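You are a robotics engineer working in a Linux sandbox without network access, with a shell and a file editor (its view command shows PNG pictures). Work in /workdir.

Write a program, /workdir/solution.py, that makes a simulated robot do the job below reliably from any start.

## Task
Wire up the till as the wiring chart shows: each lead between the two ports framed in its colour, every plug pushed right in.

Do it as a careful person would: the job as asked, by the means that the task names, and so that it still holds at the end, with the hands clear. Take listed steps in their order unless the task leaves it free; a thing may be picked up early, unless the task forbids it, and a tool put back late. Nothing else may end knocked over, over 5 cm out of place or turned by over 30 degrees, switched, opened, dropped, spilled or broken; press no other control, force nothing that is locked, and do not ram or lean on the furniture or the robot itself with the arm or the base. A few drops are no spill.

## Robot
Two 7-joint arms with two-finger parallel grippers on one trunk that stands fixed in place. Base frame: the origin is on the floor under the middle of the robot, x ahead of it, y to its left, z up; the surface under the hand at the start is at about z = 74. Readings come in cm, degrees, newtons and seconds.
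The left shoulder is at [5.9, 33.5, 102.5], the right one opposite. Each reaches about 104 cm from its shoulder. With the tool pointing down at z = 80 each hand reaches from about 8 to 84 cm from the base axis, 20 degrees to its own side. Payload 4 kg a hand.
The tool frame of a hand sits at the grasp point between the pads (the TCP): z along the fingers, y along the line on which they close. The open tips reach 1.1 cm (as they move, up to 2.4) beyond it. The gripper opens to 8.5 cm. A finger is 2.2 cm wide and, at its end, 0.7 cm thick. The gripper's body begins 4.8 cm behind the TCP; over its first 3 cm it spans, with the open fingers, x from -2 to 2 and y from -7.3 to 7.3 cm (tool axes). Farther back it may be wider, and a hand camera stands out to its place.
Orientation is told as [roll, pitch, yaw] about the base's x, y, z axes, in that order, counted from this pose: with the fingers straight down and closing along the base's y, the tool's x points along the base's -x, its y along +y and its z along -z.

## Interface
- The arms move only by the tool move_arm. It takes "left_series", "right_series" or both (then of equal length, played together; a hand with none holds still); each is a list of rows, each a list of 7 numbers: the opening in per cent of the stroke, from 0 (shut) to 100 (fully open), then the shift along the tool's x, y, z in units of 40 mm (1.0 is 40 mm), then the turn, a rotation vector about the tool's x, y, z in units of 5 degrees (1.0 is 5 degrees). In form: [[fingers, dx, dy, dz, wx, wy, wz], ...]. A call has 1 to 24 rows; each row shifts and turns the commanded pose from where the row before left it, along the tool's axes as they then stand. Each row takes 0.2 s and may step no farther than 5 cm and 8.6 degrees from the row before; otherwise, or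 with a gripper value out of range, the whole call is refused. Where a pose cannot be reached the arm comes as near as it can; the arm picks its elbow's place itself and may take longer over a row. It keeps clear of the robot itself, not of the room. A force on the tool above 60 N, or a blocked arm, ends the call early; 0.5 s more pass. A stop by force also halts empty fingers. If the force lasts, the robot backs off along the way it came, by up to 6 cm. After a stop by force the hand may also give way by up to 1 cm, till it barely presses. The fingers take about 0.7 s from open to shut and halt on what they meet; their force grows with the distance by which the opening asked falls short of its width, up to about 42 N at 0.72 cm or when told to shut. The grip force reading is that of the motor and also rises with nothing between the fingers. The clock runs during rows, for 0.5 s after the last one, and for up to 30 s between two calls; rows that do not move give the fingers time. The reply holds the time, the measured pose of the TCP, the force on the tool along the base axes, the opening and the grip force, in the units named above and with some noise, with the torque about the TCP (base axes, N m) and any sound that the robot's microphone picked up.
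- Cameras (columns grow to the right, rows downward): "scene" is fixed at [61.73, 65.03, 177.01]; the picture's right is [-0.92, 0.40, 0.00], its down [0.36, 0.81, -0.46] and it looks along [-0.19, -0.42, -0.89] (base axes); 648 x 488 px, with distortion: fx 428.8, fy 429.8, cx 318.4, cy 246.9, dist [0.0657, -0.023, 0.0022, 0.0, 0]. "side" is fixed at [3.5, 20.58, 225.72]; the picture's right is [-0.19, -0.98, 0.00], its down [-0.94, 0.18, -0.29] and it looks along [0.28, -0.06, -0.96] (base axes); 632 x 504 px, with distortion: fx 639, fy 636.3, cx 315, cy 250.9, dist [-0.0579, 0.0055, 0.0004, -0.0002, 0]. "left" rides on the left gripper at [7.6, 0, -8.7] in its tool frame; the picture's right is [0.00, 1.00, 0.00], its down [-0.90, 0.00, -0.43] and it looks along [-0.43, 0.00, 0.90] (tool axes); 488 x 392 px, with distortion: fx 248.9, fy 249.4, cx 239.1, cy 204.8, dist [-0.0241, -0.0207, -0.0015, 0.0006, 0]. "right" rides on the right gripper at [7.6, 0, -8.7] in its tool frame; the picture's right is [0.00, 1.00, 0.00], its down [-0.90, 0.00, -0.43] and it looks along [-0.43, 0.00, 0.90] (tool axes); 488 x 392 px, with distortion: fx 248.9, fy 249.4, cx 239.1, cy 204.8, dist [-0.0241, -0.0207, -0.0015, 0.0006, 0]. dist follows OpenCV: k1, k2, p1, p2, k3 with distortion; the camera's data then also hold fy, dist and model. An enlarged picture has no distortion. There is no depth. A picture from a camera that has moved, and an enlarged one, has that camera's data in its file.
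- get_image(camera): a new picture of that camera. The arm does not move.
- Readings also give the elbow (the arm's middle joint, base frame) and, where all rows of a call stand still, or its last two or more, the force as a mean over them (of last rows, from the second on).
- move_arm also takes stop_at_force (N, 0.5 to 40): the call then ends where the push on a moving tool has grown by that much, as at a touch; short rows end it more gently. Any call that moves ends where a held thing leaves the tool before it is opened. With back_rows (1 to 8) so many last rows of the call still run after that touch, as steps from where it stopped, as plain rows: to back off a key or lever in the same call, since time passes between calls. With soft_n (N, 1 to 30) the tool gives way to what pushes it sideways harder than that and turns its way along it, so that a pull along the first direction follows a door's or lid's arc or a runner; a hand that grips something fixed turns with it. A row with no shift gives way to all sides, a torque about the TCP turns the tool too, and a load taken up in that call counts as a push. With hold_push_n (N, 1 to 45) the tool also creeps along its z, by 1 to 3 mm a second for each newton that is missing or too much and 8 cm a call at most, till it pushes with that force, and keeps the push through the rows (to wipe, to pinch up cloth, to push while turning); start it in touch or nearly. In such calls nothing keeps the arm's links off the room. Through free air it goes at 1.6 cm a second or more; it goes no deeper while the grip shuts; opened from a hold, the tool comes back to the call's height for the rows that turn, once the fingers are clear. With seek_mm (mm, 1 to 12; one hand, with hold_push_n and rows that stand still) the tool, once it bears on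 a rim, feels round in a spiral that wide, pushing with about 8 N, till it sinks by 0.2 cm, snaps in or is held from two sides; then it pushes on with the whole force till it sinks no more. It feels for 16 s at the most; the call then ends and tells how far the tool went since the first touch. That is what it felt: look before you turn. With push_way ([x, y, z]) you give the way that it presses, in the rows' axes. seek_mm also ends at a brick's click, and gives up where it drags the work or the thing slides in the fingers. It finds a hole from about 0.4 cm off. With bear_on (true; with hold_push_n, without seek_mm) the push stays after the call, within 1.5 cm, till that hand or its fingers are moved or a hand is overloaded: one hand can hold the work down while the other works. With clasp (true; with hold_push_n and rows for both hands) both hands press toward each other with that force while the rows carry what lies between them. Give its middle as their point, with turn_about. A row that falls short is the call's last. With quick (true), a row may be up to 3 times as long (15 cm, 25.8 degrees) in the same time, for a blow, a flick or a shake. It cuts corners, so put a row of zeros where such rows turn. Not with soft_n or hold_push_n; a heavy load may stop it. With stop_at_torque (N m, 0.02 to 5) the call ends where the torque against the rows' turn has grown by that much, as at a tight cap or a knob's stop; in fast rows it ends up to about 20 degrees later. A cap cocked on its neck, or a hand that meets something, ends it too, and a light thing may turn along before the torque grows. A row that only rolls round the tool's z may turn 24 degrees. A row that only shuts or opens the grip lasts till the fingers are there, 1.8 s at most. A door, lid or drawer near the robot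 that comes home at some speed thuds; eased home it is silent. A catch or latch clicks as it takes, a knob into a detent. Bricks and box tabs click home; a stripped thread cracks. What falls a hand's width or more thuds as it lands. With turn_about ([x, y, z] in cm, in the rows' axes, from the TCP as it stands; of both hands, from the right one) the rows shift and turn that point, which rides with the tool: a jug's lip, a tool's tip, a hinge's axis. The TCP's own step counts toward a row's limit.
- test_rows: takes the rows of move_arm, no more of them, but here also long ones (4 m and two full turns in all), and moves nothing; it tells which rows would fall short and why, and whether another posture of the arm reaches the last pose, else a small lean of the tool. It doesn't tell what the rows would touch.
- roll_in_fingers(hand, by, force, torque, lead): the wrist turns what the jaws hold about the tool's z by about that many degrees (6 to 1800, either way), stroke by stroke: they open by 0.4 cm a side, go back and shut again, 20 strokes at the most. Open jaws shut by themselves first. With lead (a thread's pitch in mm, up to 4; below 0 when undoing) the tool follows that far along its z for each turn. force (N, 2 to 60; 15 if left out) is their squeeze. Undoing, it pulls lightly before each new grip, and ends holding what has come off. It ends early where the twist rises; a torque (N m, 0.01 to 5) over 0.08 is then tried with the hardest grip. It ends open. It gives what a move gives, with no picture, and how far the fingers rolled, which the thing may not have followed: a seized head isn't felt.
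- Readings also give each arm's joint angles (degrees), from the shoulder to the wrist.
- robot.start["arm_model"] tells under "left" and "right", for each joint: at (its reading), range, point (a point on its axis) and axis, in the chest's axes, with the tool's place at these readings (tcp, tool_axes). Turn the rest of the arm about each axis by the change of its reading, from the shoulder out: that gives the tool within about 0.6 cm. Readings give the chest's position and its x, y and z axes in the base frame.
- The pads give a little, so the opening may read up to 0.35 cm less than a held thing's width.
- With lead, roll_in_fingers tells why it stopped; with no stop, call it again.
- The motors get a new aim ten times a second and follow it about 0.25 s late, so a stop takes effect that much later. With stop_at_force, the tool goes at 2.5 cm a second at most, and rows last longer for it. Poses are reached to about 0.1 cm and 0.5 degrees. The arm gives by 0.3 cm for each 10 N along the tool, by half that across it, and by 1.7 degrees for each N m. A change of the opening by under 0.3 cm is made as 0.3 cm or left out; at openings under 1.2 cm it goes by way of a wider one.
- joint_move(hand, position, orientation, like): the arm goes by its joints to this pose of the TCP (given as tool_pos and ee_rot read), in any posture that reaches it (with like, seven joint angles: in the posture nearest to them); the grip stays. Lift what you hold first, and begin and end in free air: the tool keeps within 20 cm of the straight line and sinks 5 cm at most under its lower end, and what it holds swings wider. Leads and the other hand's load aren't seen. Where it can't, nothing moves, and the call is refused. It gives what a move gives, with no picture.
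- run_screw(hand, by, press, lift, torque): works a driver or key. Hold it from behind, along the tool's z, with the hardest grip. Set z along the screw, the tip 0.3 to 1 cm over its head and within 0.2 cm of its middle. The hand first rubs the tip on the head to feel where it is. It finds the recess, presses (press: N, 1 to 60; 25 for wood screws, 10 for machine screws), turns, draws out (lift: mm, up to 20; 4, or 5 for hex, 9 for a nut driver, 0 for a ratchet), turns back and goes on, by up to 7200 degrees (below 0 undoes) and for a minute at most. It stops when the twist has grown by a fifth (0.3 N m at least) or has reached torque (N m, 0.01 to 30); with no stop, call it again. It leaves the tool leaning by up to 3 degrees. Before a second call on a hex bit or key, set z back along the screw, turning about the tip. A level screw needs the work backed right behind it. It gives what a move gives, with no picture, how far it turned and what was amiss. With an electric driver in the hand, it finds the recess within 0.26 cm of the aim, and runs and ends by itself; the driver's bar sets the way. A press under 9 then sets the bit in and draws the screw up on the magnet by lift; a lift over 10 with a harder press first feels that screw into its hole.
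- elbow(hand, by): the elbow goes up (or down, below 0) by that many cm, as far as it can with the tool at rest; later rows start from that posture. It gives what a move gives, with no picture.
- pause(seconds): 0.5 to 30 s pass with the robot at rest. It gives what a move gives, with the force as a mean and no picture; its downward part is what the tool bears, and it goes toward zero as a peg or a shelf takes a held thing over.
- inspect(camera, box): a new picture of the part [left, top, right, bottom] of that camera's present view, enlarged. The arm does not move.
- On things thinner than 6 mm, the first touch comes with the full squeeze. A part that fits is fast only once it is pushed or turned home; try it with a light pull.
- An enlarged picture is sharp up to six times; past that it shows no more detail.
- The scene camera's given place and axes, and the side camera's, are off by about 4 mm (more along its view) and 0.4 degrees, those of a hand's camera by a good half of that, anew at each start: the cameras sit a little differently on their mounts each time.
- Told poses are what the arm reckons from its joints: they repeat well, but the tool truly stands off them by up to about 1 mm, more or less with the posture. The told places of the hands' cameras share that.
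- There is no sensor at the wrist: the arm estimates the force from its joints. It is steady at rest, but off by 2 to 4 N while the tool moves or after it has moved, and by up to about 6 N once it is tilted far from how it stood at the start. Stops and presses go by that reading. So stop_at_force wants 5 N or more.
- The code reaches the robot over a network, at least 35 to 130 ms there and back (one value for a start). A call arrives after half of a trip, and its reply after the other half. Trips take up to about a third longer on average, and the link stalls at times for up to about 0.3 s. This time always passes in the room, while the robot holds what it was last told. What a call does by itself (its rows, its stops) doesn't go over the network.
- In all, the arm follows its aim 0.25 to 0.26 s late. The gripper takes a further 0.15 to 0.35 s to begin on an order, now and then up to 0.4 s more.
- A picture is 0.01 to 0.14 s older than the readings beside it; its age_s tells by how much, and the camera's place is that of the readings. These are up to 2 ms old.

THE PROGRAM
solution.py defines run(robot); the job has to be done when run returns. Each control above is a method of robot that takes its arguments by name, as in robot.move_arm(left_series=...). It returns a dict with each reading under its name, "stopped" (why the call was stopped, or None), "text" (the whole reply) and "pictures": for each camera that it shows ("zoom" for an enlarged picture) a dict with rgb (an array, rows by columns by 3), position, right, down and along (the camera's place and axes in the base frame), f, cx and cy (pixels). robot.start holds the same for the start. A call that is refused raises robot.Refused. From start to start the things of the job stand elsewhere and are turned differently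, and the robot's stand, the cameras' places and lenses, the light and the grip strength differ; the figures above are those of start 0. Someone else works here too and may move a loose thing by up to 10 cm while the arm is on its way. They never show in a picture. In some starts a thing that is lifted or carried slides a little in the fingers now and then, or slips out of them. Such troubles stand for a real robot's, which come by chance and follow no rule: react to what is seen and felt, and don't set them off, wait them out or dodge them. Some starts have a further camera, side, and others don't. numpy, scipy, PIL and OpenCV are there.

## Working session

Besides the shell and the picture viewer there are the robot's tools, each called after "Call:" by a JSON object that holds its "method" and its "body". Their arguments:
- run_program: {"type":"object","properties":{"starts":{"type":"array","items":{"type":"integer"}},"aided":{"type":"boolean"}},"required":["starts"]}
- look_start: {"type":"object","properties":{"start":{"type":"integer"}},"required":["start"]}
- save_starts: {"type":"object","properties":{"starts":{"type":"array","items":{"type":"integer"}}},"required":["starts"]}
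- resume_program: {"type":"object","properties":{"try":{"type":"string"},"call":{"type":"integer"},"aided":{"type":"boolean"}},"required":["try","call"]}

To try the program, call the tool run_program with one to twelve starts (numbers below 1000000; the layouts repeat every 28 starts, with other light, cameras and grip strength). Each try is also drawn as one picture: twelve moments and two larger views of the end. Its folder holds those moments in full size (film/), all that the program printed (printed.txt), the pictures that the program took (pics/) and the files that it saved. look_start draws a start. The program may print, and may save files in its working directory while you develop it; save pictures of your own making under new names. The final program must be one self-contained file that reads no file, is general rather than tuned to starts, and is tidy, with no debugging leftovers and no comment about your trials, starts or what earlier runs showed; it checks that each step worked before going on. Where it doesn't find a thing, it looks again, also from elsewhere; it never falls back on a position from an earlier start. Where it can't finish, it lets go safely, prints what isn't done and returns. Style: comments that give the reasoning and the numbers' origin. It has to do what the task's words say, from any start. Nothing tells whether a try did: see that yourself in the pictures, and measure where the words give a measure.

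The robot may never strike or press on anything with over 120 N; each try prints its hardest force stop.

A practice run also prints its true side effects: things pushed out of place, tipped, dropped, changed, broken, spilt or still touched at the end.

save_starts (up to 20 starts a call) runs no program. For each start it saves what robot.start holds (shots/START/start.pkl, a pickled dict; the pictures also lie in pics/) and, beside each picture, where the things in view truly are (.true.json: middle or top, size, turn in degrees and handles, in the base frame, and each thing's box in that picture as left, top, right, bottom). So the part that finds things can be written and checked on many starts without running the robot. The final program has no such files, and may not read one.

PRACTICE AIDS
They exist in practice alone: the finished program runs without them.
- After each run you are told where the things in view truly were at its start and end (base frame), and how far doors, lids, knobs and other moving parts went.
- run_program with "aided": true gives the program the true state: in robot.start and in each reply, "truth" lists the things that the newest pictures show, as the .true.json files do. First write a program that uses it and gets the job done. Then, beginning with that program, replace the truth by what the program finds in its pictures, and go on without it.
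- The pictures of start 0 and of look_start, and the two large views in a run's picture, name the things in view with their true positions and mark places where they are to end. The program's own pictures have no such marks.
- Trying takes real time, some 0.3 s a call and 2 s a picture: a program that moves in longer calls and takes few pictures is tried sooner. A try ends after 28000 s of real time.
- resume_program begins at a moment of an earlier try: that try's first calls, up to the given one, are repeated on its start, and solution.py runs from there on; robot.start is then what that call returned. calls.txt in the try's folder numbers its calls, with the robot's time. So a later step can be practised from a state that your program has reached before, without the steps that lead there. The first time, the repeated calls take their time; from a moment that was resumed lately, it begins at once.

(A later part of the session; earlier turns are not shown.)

```bash
cd /workdir; ls; wc -l src/*.py; cat src/a_vision.py
```

```text
__pycache__
an.py
build.sh
ed.py
kin.py
lg.py
lib0.py
lp.py
meas.py
meas2.py
meas3.py
mont.py
o1.py
o2.py
o3.py
o4.py
o5.py
o6.py
o7.py
ortho.py
pics
pk.py
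ps.py
r1.py
runs
sh.py
shots
solution.py
solution_v2a.py
src
src_v1
src_v2
src_v3a
src_v3b
src_v3c
start0
sv.py
t1.py
t2.py
t3.py
t4.py
t5.py
t6.py
undef.py
v1.py
view
  637 src/a_vision.py
  194 src/b_hand.py
  290 src/c_bench.py
  642 src/d_job.py
   87 src/z_dev.py
 1850 total
"""Wire up the till: five leads, ten plugs, each into a port framed in its colour.

Lengths are in cm, angles in degrees and forces in N; places are in the base frame.
"""
from contextlib import suppress
from dataclasses import dataclass
from itertools import product

import cv2
import numpy as np
from scipy import ndimage
from scipy.spatial.transform import Rotation

# ---------------------------------------------------------------- the things


@dataclass(frozen=True)
class Kind:
    """A lead's plug and the socket that takes it."""
    width: float    # of the plug's body, as it lies
    height: float
    tip: float      # length of the metal part
    socket: tuple   # half width and half height of the grey line round the socket
    round: bool


# Sizes of the parts, measured in enlarged pictures.
KINDS = {
    'white': Kind(1.3, 1.3, 1.0, (0.355, 0.355), True),
    'red': Kind(1.2, 1.2, 1.4, (0.255, 0.255), True),
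    'green': Kind(1.8, 1.1, 0.9, (0.69, 0.315), False),
    'blue': Kind(1.7, 1.4, 1.3, (0.68, 0.49), False),
    'yellow': Kind(1.8, 1.1, 0.9, (0.69, 0.315), False),
}
BODY = 3.2          # length of every plug's body
ROUNDING = 0.2      # radius of its edges
SLEEVE = 1.0        # length of the cone between body and cord
FRAME = (1.4, 1.1)  # half width and half height of a port's frame, to the middle of the line
PORT_HEIGHT = 4.0   # of every socket's middle over the table
PORT_PITCH = 5.5    # between the till's ports
UP = np.array([0.0, 0.0, 1.0])


def turned(roll, pitch, yaw):
    return Rotation.from_euler('xyz', [roll, pitch, yaw], degrees=True).as_matrix()


def heading(yaw):
    return np.array([np.cos(np.radians(yaw)), np.sin(np.radians(yaw)), 0.0])


def wrapped(angle):
    return (angle + 180.0) % 360.0 - 180.0


def yaw_of(way):
    return np.degrees(np.arctan2(way[1], way[0]))


def backed(pose, by, up=0.0):
    """The pose drawn back along its own heading, and raised."""
    return pose + np.r_[up * UP - by * heading(pose[5]), 0, 0, 0]


def placed(pose, points):
    """Points of a thing in the base frame; a pose is [x, y, z, roll, pitch, yaw]."""
    return np.asarray(points) @ turned(*pose[3:]).T + pose[:3]


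# ---------------------------------------------------------------- pictures


class View:
    """A picture with its camera. `shift` corrects the camera's told place."""

    def __init__(self, picture, shift=0.0):
        self.rgb = np.asarray(picture['rgb'], np.float32)
        self.origin = np.asarray(picture['position'], float) + shift
        self.axes = np.array([picture['right'], picture['down'], picture['along']], float)
        self.focal = np.array([picture['f'], picture.get('fy', picture['f'])], float)
        self.centre = np.array([picture['cx'], picture['cy']], float)
        self.dist = picture.get('dist')

    def project(self, points):
        """Pixels of points; those behind the camera or far aside get -1000."""
        local = (np.asarray(points) - self.origin) @ self.axes.T
        depth = np.maximum(local[..., 2], 1e-3)
        x, y = local[..., 0] / depth, local[..., 1] / depth
        r2 = x * x + y * y
        if self.dist is not None:
            k1, k2, p1, p2 = self.dist[:4]
            gain = 1 + k1 * r2 + k2 * r2 * r2
            x, y = (x * gain + 2 * p1 * x * y + p2 * (r2 + 2 * x * x),
                    y * gain + 2 * p2 * x * y + p1 * (r2 + 2 * y * y))
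        pixels = np.stack([x, y], -1) * self.focal + self.centre
        # The lens model folds back on itself well outside the picture's corners.
        return np.where((r2 < 2.5)[..., None], pixels, -1000.0)

    def scale(self, points):
        """Pixels to the cm at these points."""
        return self.focal[0] / ((np.asarray(points) - self.origin) @ self.axes[2])

    def shows(self, pixels, margin=1):
        rows, columns = self.rgb.shape[:2]
        u, v = pixels[..., 0], pixels[..., 1]
        return (u >= margin) & (u < columns - 1 - margin) & (v >= margin) & (v < rows - 1 - margin)


def read(image, pixels):
    """The image's values at fractional pixels, 0 outside it."""
    return ndimage.map_coordinates(image, [pixels[..., 1], pixels[..., 0]], order=1)


def fit(view, pose, slack, outline, locate, reaches):
    """Move a thing's pose till its outline lies on what the picture shows.

    outline(pose) gives points of the thing, the way across the line at each (in the picture)
    and how far out from the point the line lies. locate(pixels, ways, scales, reach) tells by
    how many pixels the line is really off, or nan. `slack` tells how far each of the pose's six
    numbers is likely to be off; 0 holds it. Returns the pose and, for each point, whether it
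    was found within 0.04 cm of its place.
    """
    prior, slack = np.array(pose, float), np.asarray(slack, float)
    pose, free = prior.copy(), np.flatnonzero(slack)
    for reach in reaches:
        points, ways, radii = outline(pose)
        scales = view.scale(placed(pose, points))
        pixels = view.project(placed(pose, points)) + ways * (radii * scales)[:, None]
        offsets = locate(pixels, ways, scales, reach)
        found = np.isfinite(offsets) & view.shows(pixels, 2)
        seen = (pixels * ways).sum(1) + np.where(found, offsets, 0.0)

        def misses(trial):
            there = placed(trial, points)
            return (seen - (view.project(there) * ways).sum(1)) / scales - radii * view.scale(there) / scales

        for step in range(8):
            miss = misses(pose)
            slope = np.stack([(miss - misses(pose + 1e-3 * np.eye(6)[i])) / 1e-3 for i in free], 1)
            # Cauchy weights, narrowed step by step, so that stray edges lose their say.
            width = max(0.02, reach * 0.6 ** step)
            weight = found / (1 + (miss / width) ** 2) / 0.04 ** 2
            pull = slack[free] ** -2.0
            pose[free] += np.linalg.solve(slope.T @ (slope * weight[:, None]) + np.diag(pull),
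                                          slope.T @ (weight * miss) + pull * (prior - pose)[free])
    return pose, found & (np.abs(misses(pose)) < 0.04)


def across(view, pose, points, tangents):
    """Unit vectors in the picture, square to the lines through these points."""
    run = view.project(placed(pose, points + 0.01 * tangents)) - view.project(placed(pose, points))
    return run[:, ::-1] * [1, -1] / (np.linalg.norm(run, axis=1, keepdims=True) + 1e-9)


def peaks(response, least):
    """A `locate` for fit(): the middle of the strongest response(pixels, ways, scales) in reach."""
    def locate(pixels, ways, scales, reach):
        ticks = np.arange(-reach - 0.15, reach + 0.151, 0.01)
        steps = ticks * scales[:, None]
        profile = response(pixels[:, None] + steps[..., None] * ways[:, None], ways[:, None], scales[:, None])
        best = np.where(np.abs(ticks) <= reach, profile, -np.inf).argmax(1)[:, None]
        top = np.take_along_axis(profile, best, 1)
        over = profile - top / 2
        dips = np.cumsum(over <= 0, 1)
        hump = np.maximum(over, 0) * (dips == np.take_along_axis(dips, best, 1)) + 1e-12
        return np.where(top[:, 0] > least, (hump * steps).sum(1) / hump.sum(1), np.nan)
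    return locate


def falling(image):
    """Response to an edge where the image falls, going outward."""
    smooth = cv2.GaussianBlur(image, (0, 0), 1.0)
    return lambda pixels, ways, scales: read(smooth, pixels - ways) - read(smooth, pixels + ways)


def ridge(image, scale):
    """Response to a light line up to 0.2 cm wide: how far it stands over both its sides."""
    smooth = cv2.GaussianBlur(image, (0, 0), max(0.5, 0.045 * scale))

    def response(pixels, ways, scales):
        aside = ways * np.maximum(0.17 * scales, 2.0)[..., None]
        left, middle, right = (read(smooth, pixels + k * aside) for k in (-1, 0, 1))
        return middle - np.maximum(left, right)
    return response


# ---------------------------------------------------------------- colours


def table_colour(view, table):
    """The table's colour in this picture: most of what lies short of the devices is table."""
    x, y = np.meshgrid(np.arange(-4.0, 14.0, 0.5), np.arange(-20.0, 20.0, 0.5))
    pixels = view.project(np.stack([x + view.origin[0], y + view.origin[1], 0 * x + table], -1))
    u, v = pixels[view.shows(pixels)].astype(int).T
    colours = view.rgb[v, u]
    return np.median(colours[colours[:, 1] > 0.6 * np.percentile(colours[:, 1], 80)], axis=0)


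def tints(rgb, white):
    """Red and blue over green, as logarithms, against a reference colour.

    Taking them against the table's colour cancels the camera's colour cast and exposure.
    The 8 keeps the grain of dark pixels from passing for colour.
    """
    logs = np.log((rgb + 8.0) / (white + 8.0))
    return logs[..., 0] - logs[..., 1], logs[..., 2] - logs[..., 1]


def lead_colours(view, white):
    """For each lead, an image that is about 1 where a pixel has its colour and 0 elsewhere.

    Tints of the leads against the table (red, blue): white -0.08, 0.17; red 0.84, 0.13;
    green -0.91, -0.27; blue -0.48, 0.71; yellow 0.08, -1.0.
    """
    rgb = cv2.GaussianBlur(view.rgb, (0, 0), 0.8)
    # The lamp's sheen tints the table a third as much as the white lead, so each pixel is set
    # against the bare table around it; `white` stands in where there is none.
    bare = ((np.hypot(*tints(rgb, white)) < 0.11) & ((rgb / white).max(-1) > 0.55)).astype(np.float32)[..., None]
    white = (cv2.blur(rgb * bare, (61, 61)) + 0.02 * white) / (cv2.blur(bare, (61, 61))[..., None] + 0.02)
    red, blue = tints(rgb, white)
    light = (rgb / white).max(-1)
    scores = {
        'white': np.minimum((blue - 0.3 * red) / 0.19, (light - 0.45) / 0.4),
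        'red': red / 0.84,
        'green': (-red - 1.2 * np.maximum(blue, 0)) / 0.9,
        'blue': np.minimum(-red / 0.4, blue / 0.75),
        'yellow': -blue - 0.5 * np.maximum(-red, 0),
    }
    coloured = np.max([scores[c] for c in scores if c != 'white'], axis=0)
    scores['white'] = np.minimum(scores['white'], 2.0 - 4.0 * ndimage.maximum_filter(coloured, 3))
    return {colour: np.clip(score, 0, 1).astype(np.float32) for colour, score in scores.items()}


class Sight:
    """A hand's picture, sorted into the leads' colours."""

    def __init__(self, view, white):
        self.view, self.masks = view, lead_colours(view, white)

    def sees(self, points):
        """Whether points are in the picture and above the finger tips, which begin 4 degrees under its axis."""
        local = (points - self.view.origin) @ self.view.axes.T
        return self.view.shows(self.view.project(points), 3) & (local[..., 1] < 0.07 * local[..., 2])

    def amount(self, colours, points):
        """How strongly any of these colours shows at each point."""
        pixels = self.view.project(points)
        return np.max([read(self.masks[colour], pixels) for colour in colours], axis=0)


class Overview:
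    """Several sights, read as one."""

    def __init__(self, sights):
        self.sights = sights

    def sees(self, points):
        return np.any([sight.sees(points) for sight in self.sights], axis=0)

    def amount(self, colours, points):
        """As a Sight's, each point taken from the nearest camera that sees it."""
        ranges = np.array([np.where(sight.sees(points), np.linalg.norm(points - sight.view.origin, axis=-1), np.inf)
                           for sight in self.sights])
        amounts = np.array([sight.amount(colours, points) for sight in self.sights]) * np.isfinite(ranges)
        return np.take_along_axis(amounts, ranges.argmin(0)[None], 0)[0]


def other_than(colour):
    """The other leads' colours. A blue lead's blurred rim looks white, so there white is left out."""
    return [other for other in KINDS if other != colour and (colour, other) != ('blue', 'white')]


# ---------------------------------------------------------------- ports
# A port's pose: its middle on the device's face, with x pointing into the device.


def rectangle(half_width, half_height, count):
    """Points and tangents on the four sides, `count` to a side, corners left out."""
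    t = np.linspace(-0.75, 0.75, count)
    zero, one = 0 * t, 0 * t + 1
    points = [np.stack([zero, t * half_width, s * one * half_height], 1) for s in (1, -1)]
    points += [np.stack([zero, s * one * half_width, t * half_height], 1) for s in (1, -1)]
    return np.concatenate(points), np.repeat([[0.0, 1.0, 0.0], [0.0, 0.0, 1.0]], 2 * count, axis=0)


def socket_line(kind):
    if not kind.round:
        return rectangle(*kind.socket, 8)
    angle = np.linspace(0, 2 * np.pi, 32, endpoint=False)
    cos, sin = np.cos(angle), np.sin(angle)
    return kind.socket[0] * np.stack([0 * cos, cos, sin], 1), np.stack([0 * cos, -sin, cos], 1)


def edge_on(view, pose):
    """Whether a face is seen within 12 degrees of edge on, where any one line can pass for a frame."""
    line = pose[:3] - view.origin
    return line @ heading(pose[5]) < 0.2 * np.linalg.norm(line)


def line_match(view, response, pose, lines, shifts):
    """How well each point of the lines lies on a light line, for each shift of the pose."""
    points, tangents = lines
    there = placed(pose, points)
    ways = across(view, pose, points, tangents)
    return np.maximum(response(view.project(there + shifts[:, None]), ways, view.scale(there)), 0)


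def frame_colour(view, pose, white):
    """The colour of a frame, from what its line adds to the face around it."""
    def mean(grow):
        pixels = view.project(placed(pose, rectangle(FRAME[0] + grow, FRAME[1] + grow, 8)[0]))
        return np.median([read(view.rgb[..., c], pixels) for c in range(3)], axis=1)
    added = np.maximum(mean(0.0) - 0.7 * mean(-0.35), 0) / white
    typical = {'white': (1, 1.1, 1.3), 'red': (1, 0.15, 0.1), 'green': (0.2, 1, 0.45),
               'blue': (0.05, 0.3, 1), 'yellow': (1, 0.85, 0)}
    return max(typical, key=lambda c: added @ typical[c] / np.linalg.norm(typical[c]))


def find_frames(view, table, white, x_range, y_range):
    """Rough poses and scores of the port frames in a region, the clearest first.

    All ports are at one height, so a frame is tried at each place on that level, at several
    turns. Its score is that of its weakest side, which lettering and keys can't fake.
    """
    value = view.rgb.max(-1) / white.max()
    x, y = np.meshgrid(np.arange(*x_range, 0.15), np.arange(*y_range, 0.1), indexing='ij')
    places = np.stack([x, y, 0 * x + table + PORT_HEIGHT], -1)
    pixels = view.project(places)
    # A frame stands on a dark face, and the lightest pixel near its middle is on its line.
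< truncated lines 383-410 >
...d, the frame alone is used.
    """
    points, tangents = rectangle(*FRAME, 12)
    if part < 1:
        points, tangents = points[:24] * [1, part, 1], tangents[:24]
    if kind:
        points, tangents = (np.concatenate(pair) for pair in zip((points, tangents), socket_line(kind)))
    value = view.rgb.max(-1)
    value = value / (np.median(read(value, view.project(placed(pose, points)))) + 30)
    response = ridge(value, view.scale(pose[:3]))
    depth, side = np.meshgrid(np.arange(-search[0], search[0], 0.06), np.arange(-search[1], search[1], 0.04))
    shifts = np.stack([depth.ravel(), side.ravel(), 0 * side.ravel()], 1) @ turned(*pose[3:]).T
    match = np.sqrt(line_match(view, response, pose, (points, tangents), shifts)).mean(1)
    start = pose + np.r_[shifts[match.argmax()], 0, 0, 0]

    pose, seen = fit(view, start, slack, lambda p: (points, across(view, p, points, tangents), np.zeros(len(points))),
                     peaks(response, 0.04), (0.25, 0.12, 0.08))
    return pose, 0.0 if edge_on(view, pose) else seen.mean()


# ---------------------------------------------------------------- fingers

CHECK_OPENING = 50  # per cent, at which the fingers serve as a target for the camera
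PAD = 1.1           # half a finger's width
TIP_FLAT = 0.88     # half the width of its end, between the rounded corners
TIP_AT_CHECK = 2.33 # of the finger tips beyond the TCP at that opening


def camera_error(view, tool, gap):
    """How far a hand's camera sits from its told place, in the tool's axes, or None.

    The fingers are where the joints say, so whatever shift puts their outline on the picture is
    the camera's. Their inner faces and tips stand dark against the table.
    """
    t = np.linspace(0, 1, 10)[:, None]
    points, tangents = [], []
    for side in (1, -1):
        y = side * gap / 2
        for start, end in (([TIP_FLAT, y + side * 0.55, TIP_AT_CHECK], [TIP_FLAT, y + side * 0.15, TIP_AT_CHECK]),
                           ([0.5, y, TIP_AT_CHECK], [-0.4, y, TIP_AT_CHECK]),
                           ([-PAD, y, TIP_AT_CHECK - 0.8], [-PAD, y, TIP_AT_CHECK - 2.2])):
            points.append(start + t * np.subtract(end, start))
            tangents.append(0 * t + side * np.subtract(start, end))
    points, tangents = np.concatenate(points), np.concatenate(tangents)
    ways = across(view, tool, points, tangents)
    darkness = -np.log(view.rgb[..., 0] + 40)
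    edge = falling(darkness)
    # The mount is off by a few mm, which is many pixels here: try a grid first.
    grid = np.mgrid[-0.7:0.71:0.05, -0.7:0.71:0.05, -0.6:0.61:0.15].reshape(3, -1).T @ view.axes
    pixels = view.project(placed(tool, points) + grid[:, None])
    contrast = read(darkness, pixels - 4 * ways) - read(darkness, pixels + 4 * ways)
    start = tool + np.r_[grid[np.clip(contrast, 0, 0.25).mean(1).argmax()], 0, 0, 0]
    pose, seen = fit(view, start, (1, 1, 1, 0, 0, 0), lambda p: (points, ways, np.zeros(len(points))),
                     peaks(edge, 0.04), (0.15, 0.08))
    if seen.reshape(6, -1).mean(1).min() < 0.3 or seen.mean() < 0.6:
        return None
    return (tool - pose)[:3] @ turned(*tool[3:])


# ---------------------------------------------------------------- plugs
# A plug's pose: the middle of its body's front, with x along the tip.


def flat(along, aside):
    """A grid of points in a plug's middle plane."""
    return np.array([[x, y, 0.0] for x in along for y in aside])


def find_plugs(sight, colour, table, places):
    """Rough poses and scores of the plugs lying at any of these places, the clearest first.

    A plug is a block of its colour with none of it on either side, and a cord at one end only.
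    """
    view, kind, mask = sight.view, KINDS[colour], sight.masks[colour]
    places = np.c_[places, np.full(len(places), table + kind.height / 2)]
    thick = cv2.GaussianBlur(mask, (0, 0), 0.25 * view.focal[0] / (view.origin[2] - table))
    places = places[(read(thick, view.project(places)) > 0.5) & sight.sees(places)]
    if not len(places):
        return []
    length = np.linspace(-1.3, 1.3, 6)
    parts = (flat(length, (-0.33 * kind.width, 0, 0.33 * kind.width)),
             flat(length, (-kind.width / 2 - 0.55, kind.width / 2 + 0.55)),
             flat((-2.1, -2.5, -2.9, -3.3), (0,)),
             flat((2.3, 2.8, 3.3), (0,)))
    yaws = np.arange(-180, 180, 6.0)
    scores = []
    for yaw in yaws:
        body, flanks, cord, ahead = (read(mask, view.project(places[:, None] + part @ turned(0, 0, yaw).T)).mean(1)
                                     for part in parts)
        scores.append((body - 0.6 * flanks + 0.25 * (cord - ahead)) * (body > 0.55))
    best, turn = np.max(scores, 0), yaws[np.argmax(scores, 0)]
    found = []
    while best.max() > 0.6:
        i = best.argmax()
        axes = turned(0, 0, turn[i])
        # Metal tips and the rims of blue things are tinted like the white lead, but darker.
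        body, flanks = (read(view.rgb[..., 0], view.project(places[i] + part @ axes.T)) for part in parts[:2])
        if colour != 'white' or np.percentile(body, 70) > 0.85 * np.median(flanks):
            # Where other things lie about the plug, only following the cord tells its front from its rear.
            ways = [backed(np.r_[places[i], 0, 0, wrapped(turn[i] + flip)], -BODY / 2) for flip in (0, 180)]
            cords = [sight.amount([colour], trace_cord(sight, colour, way, table, 5.0)).sum() for way in ways]
            found.append((ways[int(cords[1] > cords[0] + 1.0)], best[i]))
        apart = np.abs((places - places[i]) @ axes)
        best[(apart[:, 0] < 4.0) & (apart[:, 1] < kind.width * 0.9)] = 0
    return found


def plug_corners(kind):
    """Centres of the eight balls whose hull is the plug's body."""
    y, z = kind.width / 2 - ROUNDING, kind.height / 2 - ROUNDING
    return np.array([[x, sy * y, sz * z] for x in (-ROUNDING, ROUNDING - BODY) for sy in (1, -1) for sz in (1, -1)])


def plug_outline(view, pose, kind):
    """Points along the silhouette of a plug's body and sleeve, as fit() wants them."""
    corners = plug_corners(kind)
    pixels = view.project(placed(pose, corners))
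    ring = cv2.convexHull(pixels.astype(np.float32), returnPoints=False).ravel()
    points, tangents = [], []
    for a, b in zip(corners[ring], corners[np.roll(ring, -1)]):
        count = max(2, int(np.linalg.norm(b - a) / 0.12))
        points.append(a + np.linspace(0, 1, count)[:, None] * (b - a))
        tangents.append(np.tile(b - a, (count, 1)))
    points, tangents = np.concatenate(points), np.concatenate(tangents)
    # The sleeve covers the middle of the rear edge.
    keep = (points[:, 0] > 0.3 - BODY) | (np.abs(points[:, 1]) > 0.45)
    points, tangents = points[keep], tangents[keep]
    ways = across(view, pose, points, tangents)
    ways *= np.sign(((view.project(placed(pose, points)) - pixels.mean(0)) * ways).sum(1))[:, None]
    # The sleeve narrows from 0.8 to 0.55 cm, and its end is a step down to the cord.
    back = np.linspace(0.6, 0.9, 4)
    axis = np.tile(flat(-BODY - back * SLEEVE, (0,)), (2, 1))
    sides = across(view, pose, axis, np.repeat([[1.0, 0, 0], [-1.0, 0, 0]], len(back), axis=0))
    return (np.concatenate([points, axis]), np.concatenate([ways, sides]),
            np.concatenate([np.full(len(points), ROUNDING), np.tile(0.4 - 0.125 * back, 2)]))


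def fit_plug(sight, colour, pose, slack, reaches=(0.4, 0.2, 0.1)):
    """A plug's exact pose from its silhouette, and the share of the silhouette that fits."""
    pose, seen = fit(sight.view, pose, slack, lambda p: plug_outline(sight.view, p, KINDS[colour]),
                     peaks(falling(sight.masks[colour]), 0.08), reaches)
    return pose, seen.mean()


def front_edge(sight, colour, pose):
    """How far ahead of this pose a held plug's top really ends, within 0.7 cm.

    It is where the colour first fades, going forward; the frame beyond has the same colour.
    The search begins clear of the pads, whose shadow hides a white plug's colour.
    """
    kind, along = KINDS[colour], np.arange(-0.9, 0.7, 0.04)
    lanes = flat(along, (-0.3 * kind.width, 0.3 * kind.width)) + kind.height / 2 * UP
    profile = sight.amount([colour], placed(pose, lanes)).reshape(-1, 2).mean(1)
    top = profile[along < -0.3].argmax()
    faded = along[top:][profile[top:] < 0.6 * profile[top]]
    return faded[0] if len(faded) and profile[top] > 0.4 else 0.0


def standing_plugs(sight, colour, white, port, reach):
    """Rough poses of the plugs that stand out from a dark face within reach of a port's pose."""
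    places = backed(port, BODY / 2)[:2] + np.mgrid[-reach:reach:0.12, -reach:reach:0.12].reshape(2, -1).T
    face = flat((0.6, 0.9, 1.2), (-0.8, -0.4, 0.4, 0.8))
    return [pose for pose, _ in find_plugs(sight, colour, port[2] - KINDS[colour].height / 2, places)
            if abs(pose[5]) < 60
            and np.median(read(sight.view.rgb[..., 0], sight.view.project(placed(pose, face)))) < 0.5 * white[0]]


# ---------------------------------------------------------------- cords

CORD = 0.4          # its thickness
CORD_LENGTH = 48.0  # from sleeve to sleeve
CORD_STEP = 0.5     # between the points of a traced cord


def trace_cord(sight, colour, plug, table, most=CORD_LENGTH):
    """Points along the cord from a plug's sleeve on, as far as it shows.

    Many guesses creep along at once. Each gains on the lead's colour, holds its own under
    another cord and loses on bare table and in bends.
    """
    bends = np.radians([-16, -9, -4, 0, 4, 9, 16])
    starts = placed(plug, flat([-BODY - SLEEVE], (-0.3, 0, 0.3)))
    paths, angles, scores = starts[:, None], np.full(3, np.radians(plug[5] + 180)), np.zeros(3)
    best, best_score = paths[1], 0.0
    for length in np.arange(CORD_STEP, most, CORD_STEP):
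        angle = (angles[:, None] + bends).ravel()
        parent = np.repeat(np.arange(len(paths)), len(bends))
        points = paths[parent, -1] + CORD_STEP * np.stack([np.cos(angle), np.sin(angle), 0 * angle], 1)
        # From a seated plug the cord sinks to the table within 12 cm.
        points[:, 2] = table + CORD / 2 + (plug[2] - table - CORD / 2) * np.cos(np.pi / 2 * min(length / 12, 1)) ** 2
        shown = np.maximum(sight.amount([colour], points) - 0.2, 0.15 * sight.amount(other_than(colour), points) - 0.2)
        score = scores[parent] + np.where(sight.sees(points), shown, -0.2) - np.tile(2 * bends ** 2, len(paths))
        order = np.argsort(-score)
        cells = np.round(np.c_[points[order, :2] / 0.15, angle[order] / 0.1])
        keep = order[np.sort(np.unique(cells, axis=0, return_index=True)[1])][:120]
        paths, angles, scores = np.concatenate([paths[parent[keep]], points[keep, None]], 1), angle[keep], score[keep]
        if scores[0] > best_score:
            best, best_score = paths[0], scores[0]
        elif scores[0] < best_score - 2.5:
            break
    return best


def lying_over(sight, colour, plug, cord):
    """For each lead that lies across a plug's sleeve or traced cord, the lengths along the cord at which it does.

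    The upper cord's colour runs unbroken over the whole width of the lower one.
    """
    sleeve = np.arange(0, SLEEVE, CORD_STEP)
    line = np.r_[placed(plug, flat(-BODY - sleeve, (0,))), cord]
    steps = np.arange(0, len(line) - 1, 0.2)
    points = np.stack([np.interp(steps, np.arange(len(line)), column) for column in line.T], 1)
    aside = np.cross(UP, np.gradient(points, axis=0)) / (0.2 * CORD_STEP)
    lanes = points + np.array([-0.2, -0.1, 0, 0.1, 0.2])[:, None, None] * aside
    own = sight.amount([colour], lanes)
    over = {other: (sight.amount([other], lanes) - own).min(0) for other in other_than(colour)}
    return {other: CORD_STEP * steps[lead > 0.15] - SLEEVE for other, lead in over.items() if (lead > 0.15).any()}


def find_cord(sight, colour, pose):
    """The straight piece of cord nearest to a pose on it, or None."""
    piece = flat(np.linspace(-1.5, 1.5, 13), (-0.17, 0, 0.17))
    aside = np.arange(-2.5, 2.5, 0.04)
    shifts = flat([0], aside) @ turned(*pose[3:]).T
    yaws = pose[5] + np.arange(-30, 31, 3)
    scores = np.array([sight.amount([colour], placed(np.r_[pose[:5], yaw], piece) + shifts[:, None]).mean(1)
                       for yaw in yaws])
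    scores = ndimage.gaussian_filter(scores, (1, 2)) - 0.05 * np.abs(aside)
    i, j = np.unravel_index(scores.argmax(), scores.shape)
    return np.r_[pose[:3] + shifts[j], 0, 0, yaws[i]] if scores[i, j] > 0.35 else None


def turning(cord):
    """By how much a traced cord turns to the left in all."""
    run = np.diff(cord, axis=0)
    return np.degrees(np.diff(np.unwrap(np.arctan2(run[:, 1], run[:, 0]))).sum())


# ---------------------------------------------------------------- room for the fingers

CROWDED = 0.015  # a cord right across the fingers' room takes up 0.15 of it


def finger_room(back, width):
    """Points in the room that open fingers need, `back` behind a pose on a lead of this width.

    That is a strip on each side, as high as a cord may hang, and what lies between the strips.
    """
    along = -back + np.arange(-1.3, 1.31, 0.1)
    aside = width / 2 + np.arange(0.1, 1.31, 0.1)
    strips = [flat(along, np.r_[aside, -aside]) + height * UP for height in (-0.2, 1.0, 2.2)]
    return np.concatenate(strips + [flat(along, np.arange(-0.5, 0.51, 0.1) * width) + 0.4 * UP])


def wedge_room(back, aside):
    """Points in the room that shut fingers need to come down to the top of a plug, or beside it."""
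    column = flat(-back + np.arange(-1.2, 1.21, 0.1), aside + np.arange(-0.9, 0.91, 0.1))
    return np.concatenate([column + height * UP for height in (0.9, 1.8, 2.7)])


def crowding(sight, colours, pose, room):
    """The share of a room that leads of these colours take up."""
    return np.mean(sight.amount(colours, placed(pose, room)) > 0.5) if colours else 0.0


def close_crowding(sight, colour, pose, room, width):
    """The same for all leads. Seen from close behind, a lead's own colour well to its side is a loop of its cord."""
    outer = room[np.abs(room[:, 1]) > width / 2 + 0.45]
    own = crowding(sight, [colour], pose, outer) * len(outer) / len(room) if len(outer) else 0.0
    return crowding(sight, other_than(colour), pose, room) + own


def covered(sight, colour, pose, back):
    """The share of a held plug's top, between the pads, that another lead hides."""
    kind = KINDS[colour]
    along = np.arange(max(-back - 1.0, 0.3 - BODY), 1.0 - back, 0.1)
    points = placed(pose, flat(along, np.linspace(-0.35, 0.35, 9) * kind.width) + kind.height / 2 * UP)
    # Sheen can pass for white, so a white cord counts only where the plug's own colour is gone.
    coloured = sight.amount([other for other in other_than(colour) if other != 'white'], points) > 0.5
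    white = (sight.amount(['white'], points) > 0.4) & (sight.amount([colour], points) < 0.25)
    return np.mean(coloured | white)
```

```bash
cd /workdir; sed -n 335,372p src/a_vision.py; cat src/b_hand.py
```

```text
        if not where.any():
            continue
        middle = places[where].mean(0)
        response = ridge(value, view.scale(middle))
        for yaw in range(-40, 41, 8):
            if edge_on(view, np.r_[middle, 0, 0, yaw]):
                continue
            match = line_match(view, response, np.r_[middle, 0, 0, yaw], rectangle(*FRAME, 4), places[where] - middle)
            score = np.sqrt(match).reshape(-1, 4, 4).mean(2).min(1)
            turn[where] = np.where(score > best[where], yaw, turn[where])
            best[where] = np.maximum(score, best[where])
    # Frames are 3 cm wide, so two of them are never nearer than that.
    tops = (best == ndimage.maximum_filter(best, (41, 55))) & (best > 0.08)
    order = np.argsort(-best[tops])
    return [(np.r_[place, 0, 0, yaw], score) for place, yaw, score
            in zip(places[tops][order], turn[tops][order], best[tops][order])]


def fit_port(view, pose, kind, slack, part=1.0, search=(0.6, 0.5)):
    """A port's exact pose from an enlarged picture, and the share of its lines that was seen.

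    `part` below 1 uses the socket and only the middle of the frame's top and bottom, which is
    what shows between the fingers. Without a kind, the frame alone is used.
    """
    points, tangents = rectangle(*FRAME, 12)
    if part < 1:
        points, tangents = points[:24] * [1, part, 1], tangents[:24]
    if kind:
        points, tangents = (np.concatenate(pair) for pair in zip((points, tangents), socket_line(kind)))
    value = view.rgb.max(-1)
    value = value / (np.median(read(value, view.project(placed(pose, points)))) + 30)
    response = ridge(value, view.scale(pose[:3]))
    depth, side = np.meshgrid(np.arange(-search[0], search[0], 0.06), np.arange(-search[1], search[1], 0.04))
    shifts = np.stack([depth.ravel(), side.ravel(), 0 * side.ravel()], 1) @ turned(*pose[3:]).T
    match = np.sqrt(line_match(view, response, pose, (points, tangents), shifts)).mean(1)
    start = pose + np.r_[shifts[match.argmax()], 0, 0, 0]

    pose, seen = fit(view, start, slack, lambda p: (points, across(view, p, points, tangents), np.zeros(len(points))),


# ---------------------------------------------------------------- the hands

FINGERS_DOWN = np.diag([-1.0, 1.0, -1.0])
STROKE = 8.55  # cm at an opening of 100 per cent
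# Elbow up, wrist clear of its limits: the posture in which the whole table top is in reach.
HOME_JOINTS = [-10, 20, -10, 80, 5, 85, 150]


class Trouble(Exception):
    """A step didn't work; the caller looks again and tries anew."""


@dataclass
class Tool:
    """A pose of the TCP."""
    place: np.ndarray
    axes: np.ndarray

    @classmethod
    def at(cls, place, pitch, yaw):
        """Fingers down, leaning forward by -pitch, the hand's front facing along yaw."""
        return cls(np.array(place, float), turned(0, pitch, yaw) @ FINGERS_DOWN)

    def shifted(self, by):
        return Tool(self.place + by, self.axes)

    def at_height(self, z):
        return self.shifted((z - self.place[2]) * UP)

    def pose(self):
        return np.r_[self.place, Rotation.from_matrix(self.axes).as_euler('xyz', degrees=True)]

    def turn_to(self, other):
        """Rotation vector in degrees, in this tool's axes."""
        return Rotation.from_matrix(self.axes.T @ other.axes).as_rotvec(degrees=True)

    def row_to(self, other, opening):
        shift = (other.place - self.place) @ self.axes
        return [float(v) for v in (opening, *(shift / 4.0), *(self.turn_to(other) / 5.0))]


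def hand_outline(gap):
    """Points on the hand's outer edges in the tool's axes, measured in one hand's picture of the other."""
    y = gap / 2
    profile = np.array([[1.1, y + 0.7, 2.4], [1.1, y + 1.3, 1.8], [1.3, y + 1.3, -1.4], [1.4, y + 2.9, -2.0],
                        [1.9, 6.7, -6.8], [3.6, 3.7, -10.0], [3.6, 3.7, -20.0]])
    edge = np.concatenate([np.linspace(a, b, 5) for a, b in zip(profile, profile[1:])])
    fittings = np.array([[-5.2, 1.8, -8.2], [-5.2, 1.8, -11.7], [8.8, 1.5, -8.2], [9.8, 1.5, -10.2]])
    half = np.r_[edge, edge * [-1, 1, 1], fittings]
    return np.r_[half, half * [1, -1, 1]]


class Hand:
    """One arm with its gripper and camera."""

    def __init__(self, robot, name):
        self.robot, self.name = robot, name
        self.side = 1 if name == 'left' else -1
        self.opening = 100.0
        self.take(robot.start)
        # Rows add to the commanded pose, which under load isn't the measured one, so it is kept here.
        self.aim = self.tool
        self.lens = robot.start['pictures'][name]
        first = View(self.lens)
        self.mount = (first.origin - self.tool.place) @ self.tool.axes
        self.mount_axes = first.axes @ self.tool.axes
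        self.mount_error = np.zeros(3)
        # The statement's figure, till the ports have given the height as this camera sees it.
        self.table = 74.0
        self.white = table_colour(first, self.table)

    def take(self, reply):
        self.tool = Tool(np.array(reply[self.name + '_tool_pos'], float),
                         turned(*reply[self.name + '_ee_rot']) @ FINGERS_DOWN)
        self.force = np.array(reply[self.name + '_force'], float)
        self.gap = reply[self.name + '_finger_gap']
        self.heard = ' '.join(line for line in reply['text'].splitlines() if line.startswith('heard'))
        self.stopped = reply['stopped']
        self.slipped = 'left the tool' in str(self.stopped)

    def send(self, rows, **options):
        self.take(self.robot.move_arm(**{self.name + '_series': rows}, **options))

    def move(self, *targets, step=4.0, rest=0, loaded=False, **options):
        """Go through the targets in straight lines, `step` cm to a row, and `rest` rows more.

        Raises Trouble where the arm is stopped or, unless it is `loaded`, falls short.
        """
        rows, here = [], self.aim
        for target in targets:
            start, turn = here, here.turn_to(target)
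            count = int(np.ceil(max(np.linalg.norm(target.place - start.place) / step,
                                    np.linalg.norm(turn) / min(8.0, 3.0 * step), 1e-3)))
            for share in np.arange(1, count + 1) / count:
                there = Tool(start.place + share * (target.place - start.place),
                             start.axes @ Rotation.from_rotvec(share * turn, degrees=True).as_matrix())
                rows.append(here.row_to(there, self.opening))
                here = there
        rows += [here.row_to(here, self.opening)] * rest
        for first in range(0, len(rows), 24):
            self.send(rows[first:first + 24], **options)
            if self.stopped:
                self.aim = self.tool
                raise Trouble(f'the {self.name} arm stopped: {self.stopped}')
        self.aim = here
        if not loaded and (np.linalg.norm(self.tool.place - here.place) > 1.0
                           or np.linalg.norm(self.tool.turn_to(here)) > 3.0):
            self.aim = self.tool
            raise Trouble(f'the {self.name} arm fell short')

    def feel(self, *targets):
        """Move, but stop where something resists.

        The reading jumps by up to 4 N as the arm moves, so a stop at 6 N counts only if the
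        next one follows within 3 cm.
        """
        for target in targets:
            stops = []
            while True:
                try:
                    self.move(target, step=2.0, stop_at_force=6.0)
                    break
                except Trouble:
                    if self.slipped or not self.stopped or any(
                            np.linalg.norm(self.tool.place - stop) < 3.0 for stop in stops):
                        raise
                    stops.append(self.tool.place)

    def ease(self):
        """Take the load off the arm."""
        with suppress(Trouble):
            self.move(self.tool, step=0.5, rest=1, loaded=True)

    def settle(self, target, within):
        """Make up for the joints' friction, which leaves the tool up to 0.1 cm off its aim."""
        for _ in range(4):
            miss, turn = target.place - self.tool.place, self.tool.turn_to(target)
            if np.linalg.norm(miss) < within and np.linalg.norm(turn) < 0.5:
                break
            axes = self.aim.axes @ Rotation.from_rotvec(0.7 * turn, degrees=True).as_matrix()
            self.move(Tool(self.aim.place + 0.7 * miss, axes), rest=1)

    def open_to(self, gap):
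        self.opening = float(np.clip(100 * gap / STROKE, 0, 100))
        self.send([self.aim.row_to(self.aim, self.opening)])

    def reaches(self, *targets):
        """Whether straight moves through the targets, from where the tool is, stay in reach."""
        poses = (self.aim,) + targets
        rows = [a.row_to(b, self.opening) for a, b in zip(poses, poses[1:])]
        try:
            return 'fall short' not in self.robot.test_rows(**{self.name + '_series': rows})['text']
        except self.robot.Refused:
            return False

    def swing(self, target, like):
        """Go by the joints, into the posture nearest to `like`; False if the robot won't."""
        angles = Rotation.from_matrix(target.axes @ FINGERS_DOWN).as_euler('xyz', degrees=True)
        try:
            self.take(self.robot.joint_move(hand=self.name, position=target.place.tolist(),
                                            orientation=angles.tolist(), like=list(like)))
        except self.robot.Refused:
            return False
        self.aim = self.tool
        return not self.stopped

    def view(self, picture):
        """A View of this hand's picture, which also tells where the tool stood."""
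        told = View(picture)
        axes = Rotation.from_matrix(told.axes.T @ self.mount_axes).as_matrix()
        view = View(picture, axes @ self.mount_error)
        view.tool = Tool(told.origin - axes @ self.mount, axes)
        return view

    def look(self):
        return self.view(self.robot.get_image(camera=self.name)['pictures'][self.name])

    def pixel_of(self, point):
        right, down, along = self.mount_axes @ self.tool.axes.T
        origin = self.tool.place + self.tool.axes @ (self.mount + self.mount_error)
        return View(dict(self.lens, position=origin, right=right, down=down, along=along)).project(point)

    def zoom(self, point, times):
        """An enlarged picture round a point, or as nearly so as the camera's view allows."""
        size = np.array(self.lens['rgb'].shape[1::-1])
        half = size / (2 * times)
        middle = np.clip(self.pixel_of(point), half, size - half)
        box = [int(v) for v in (*(middle - half), *(middle + half))]
        return self.view(self.robot.inspect(camera=self.name, box=box)['pictures']['zoom'])

    def sight(self, point, times):
        return Sight(self.zoom(point, times), self.white)
```

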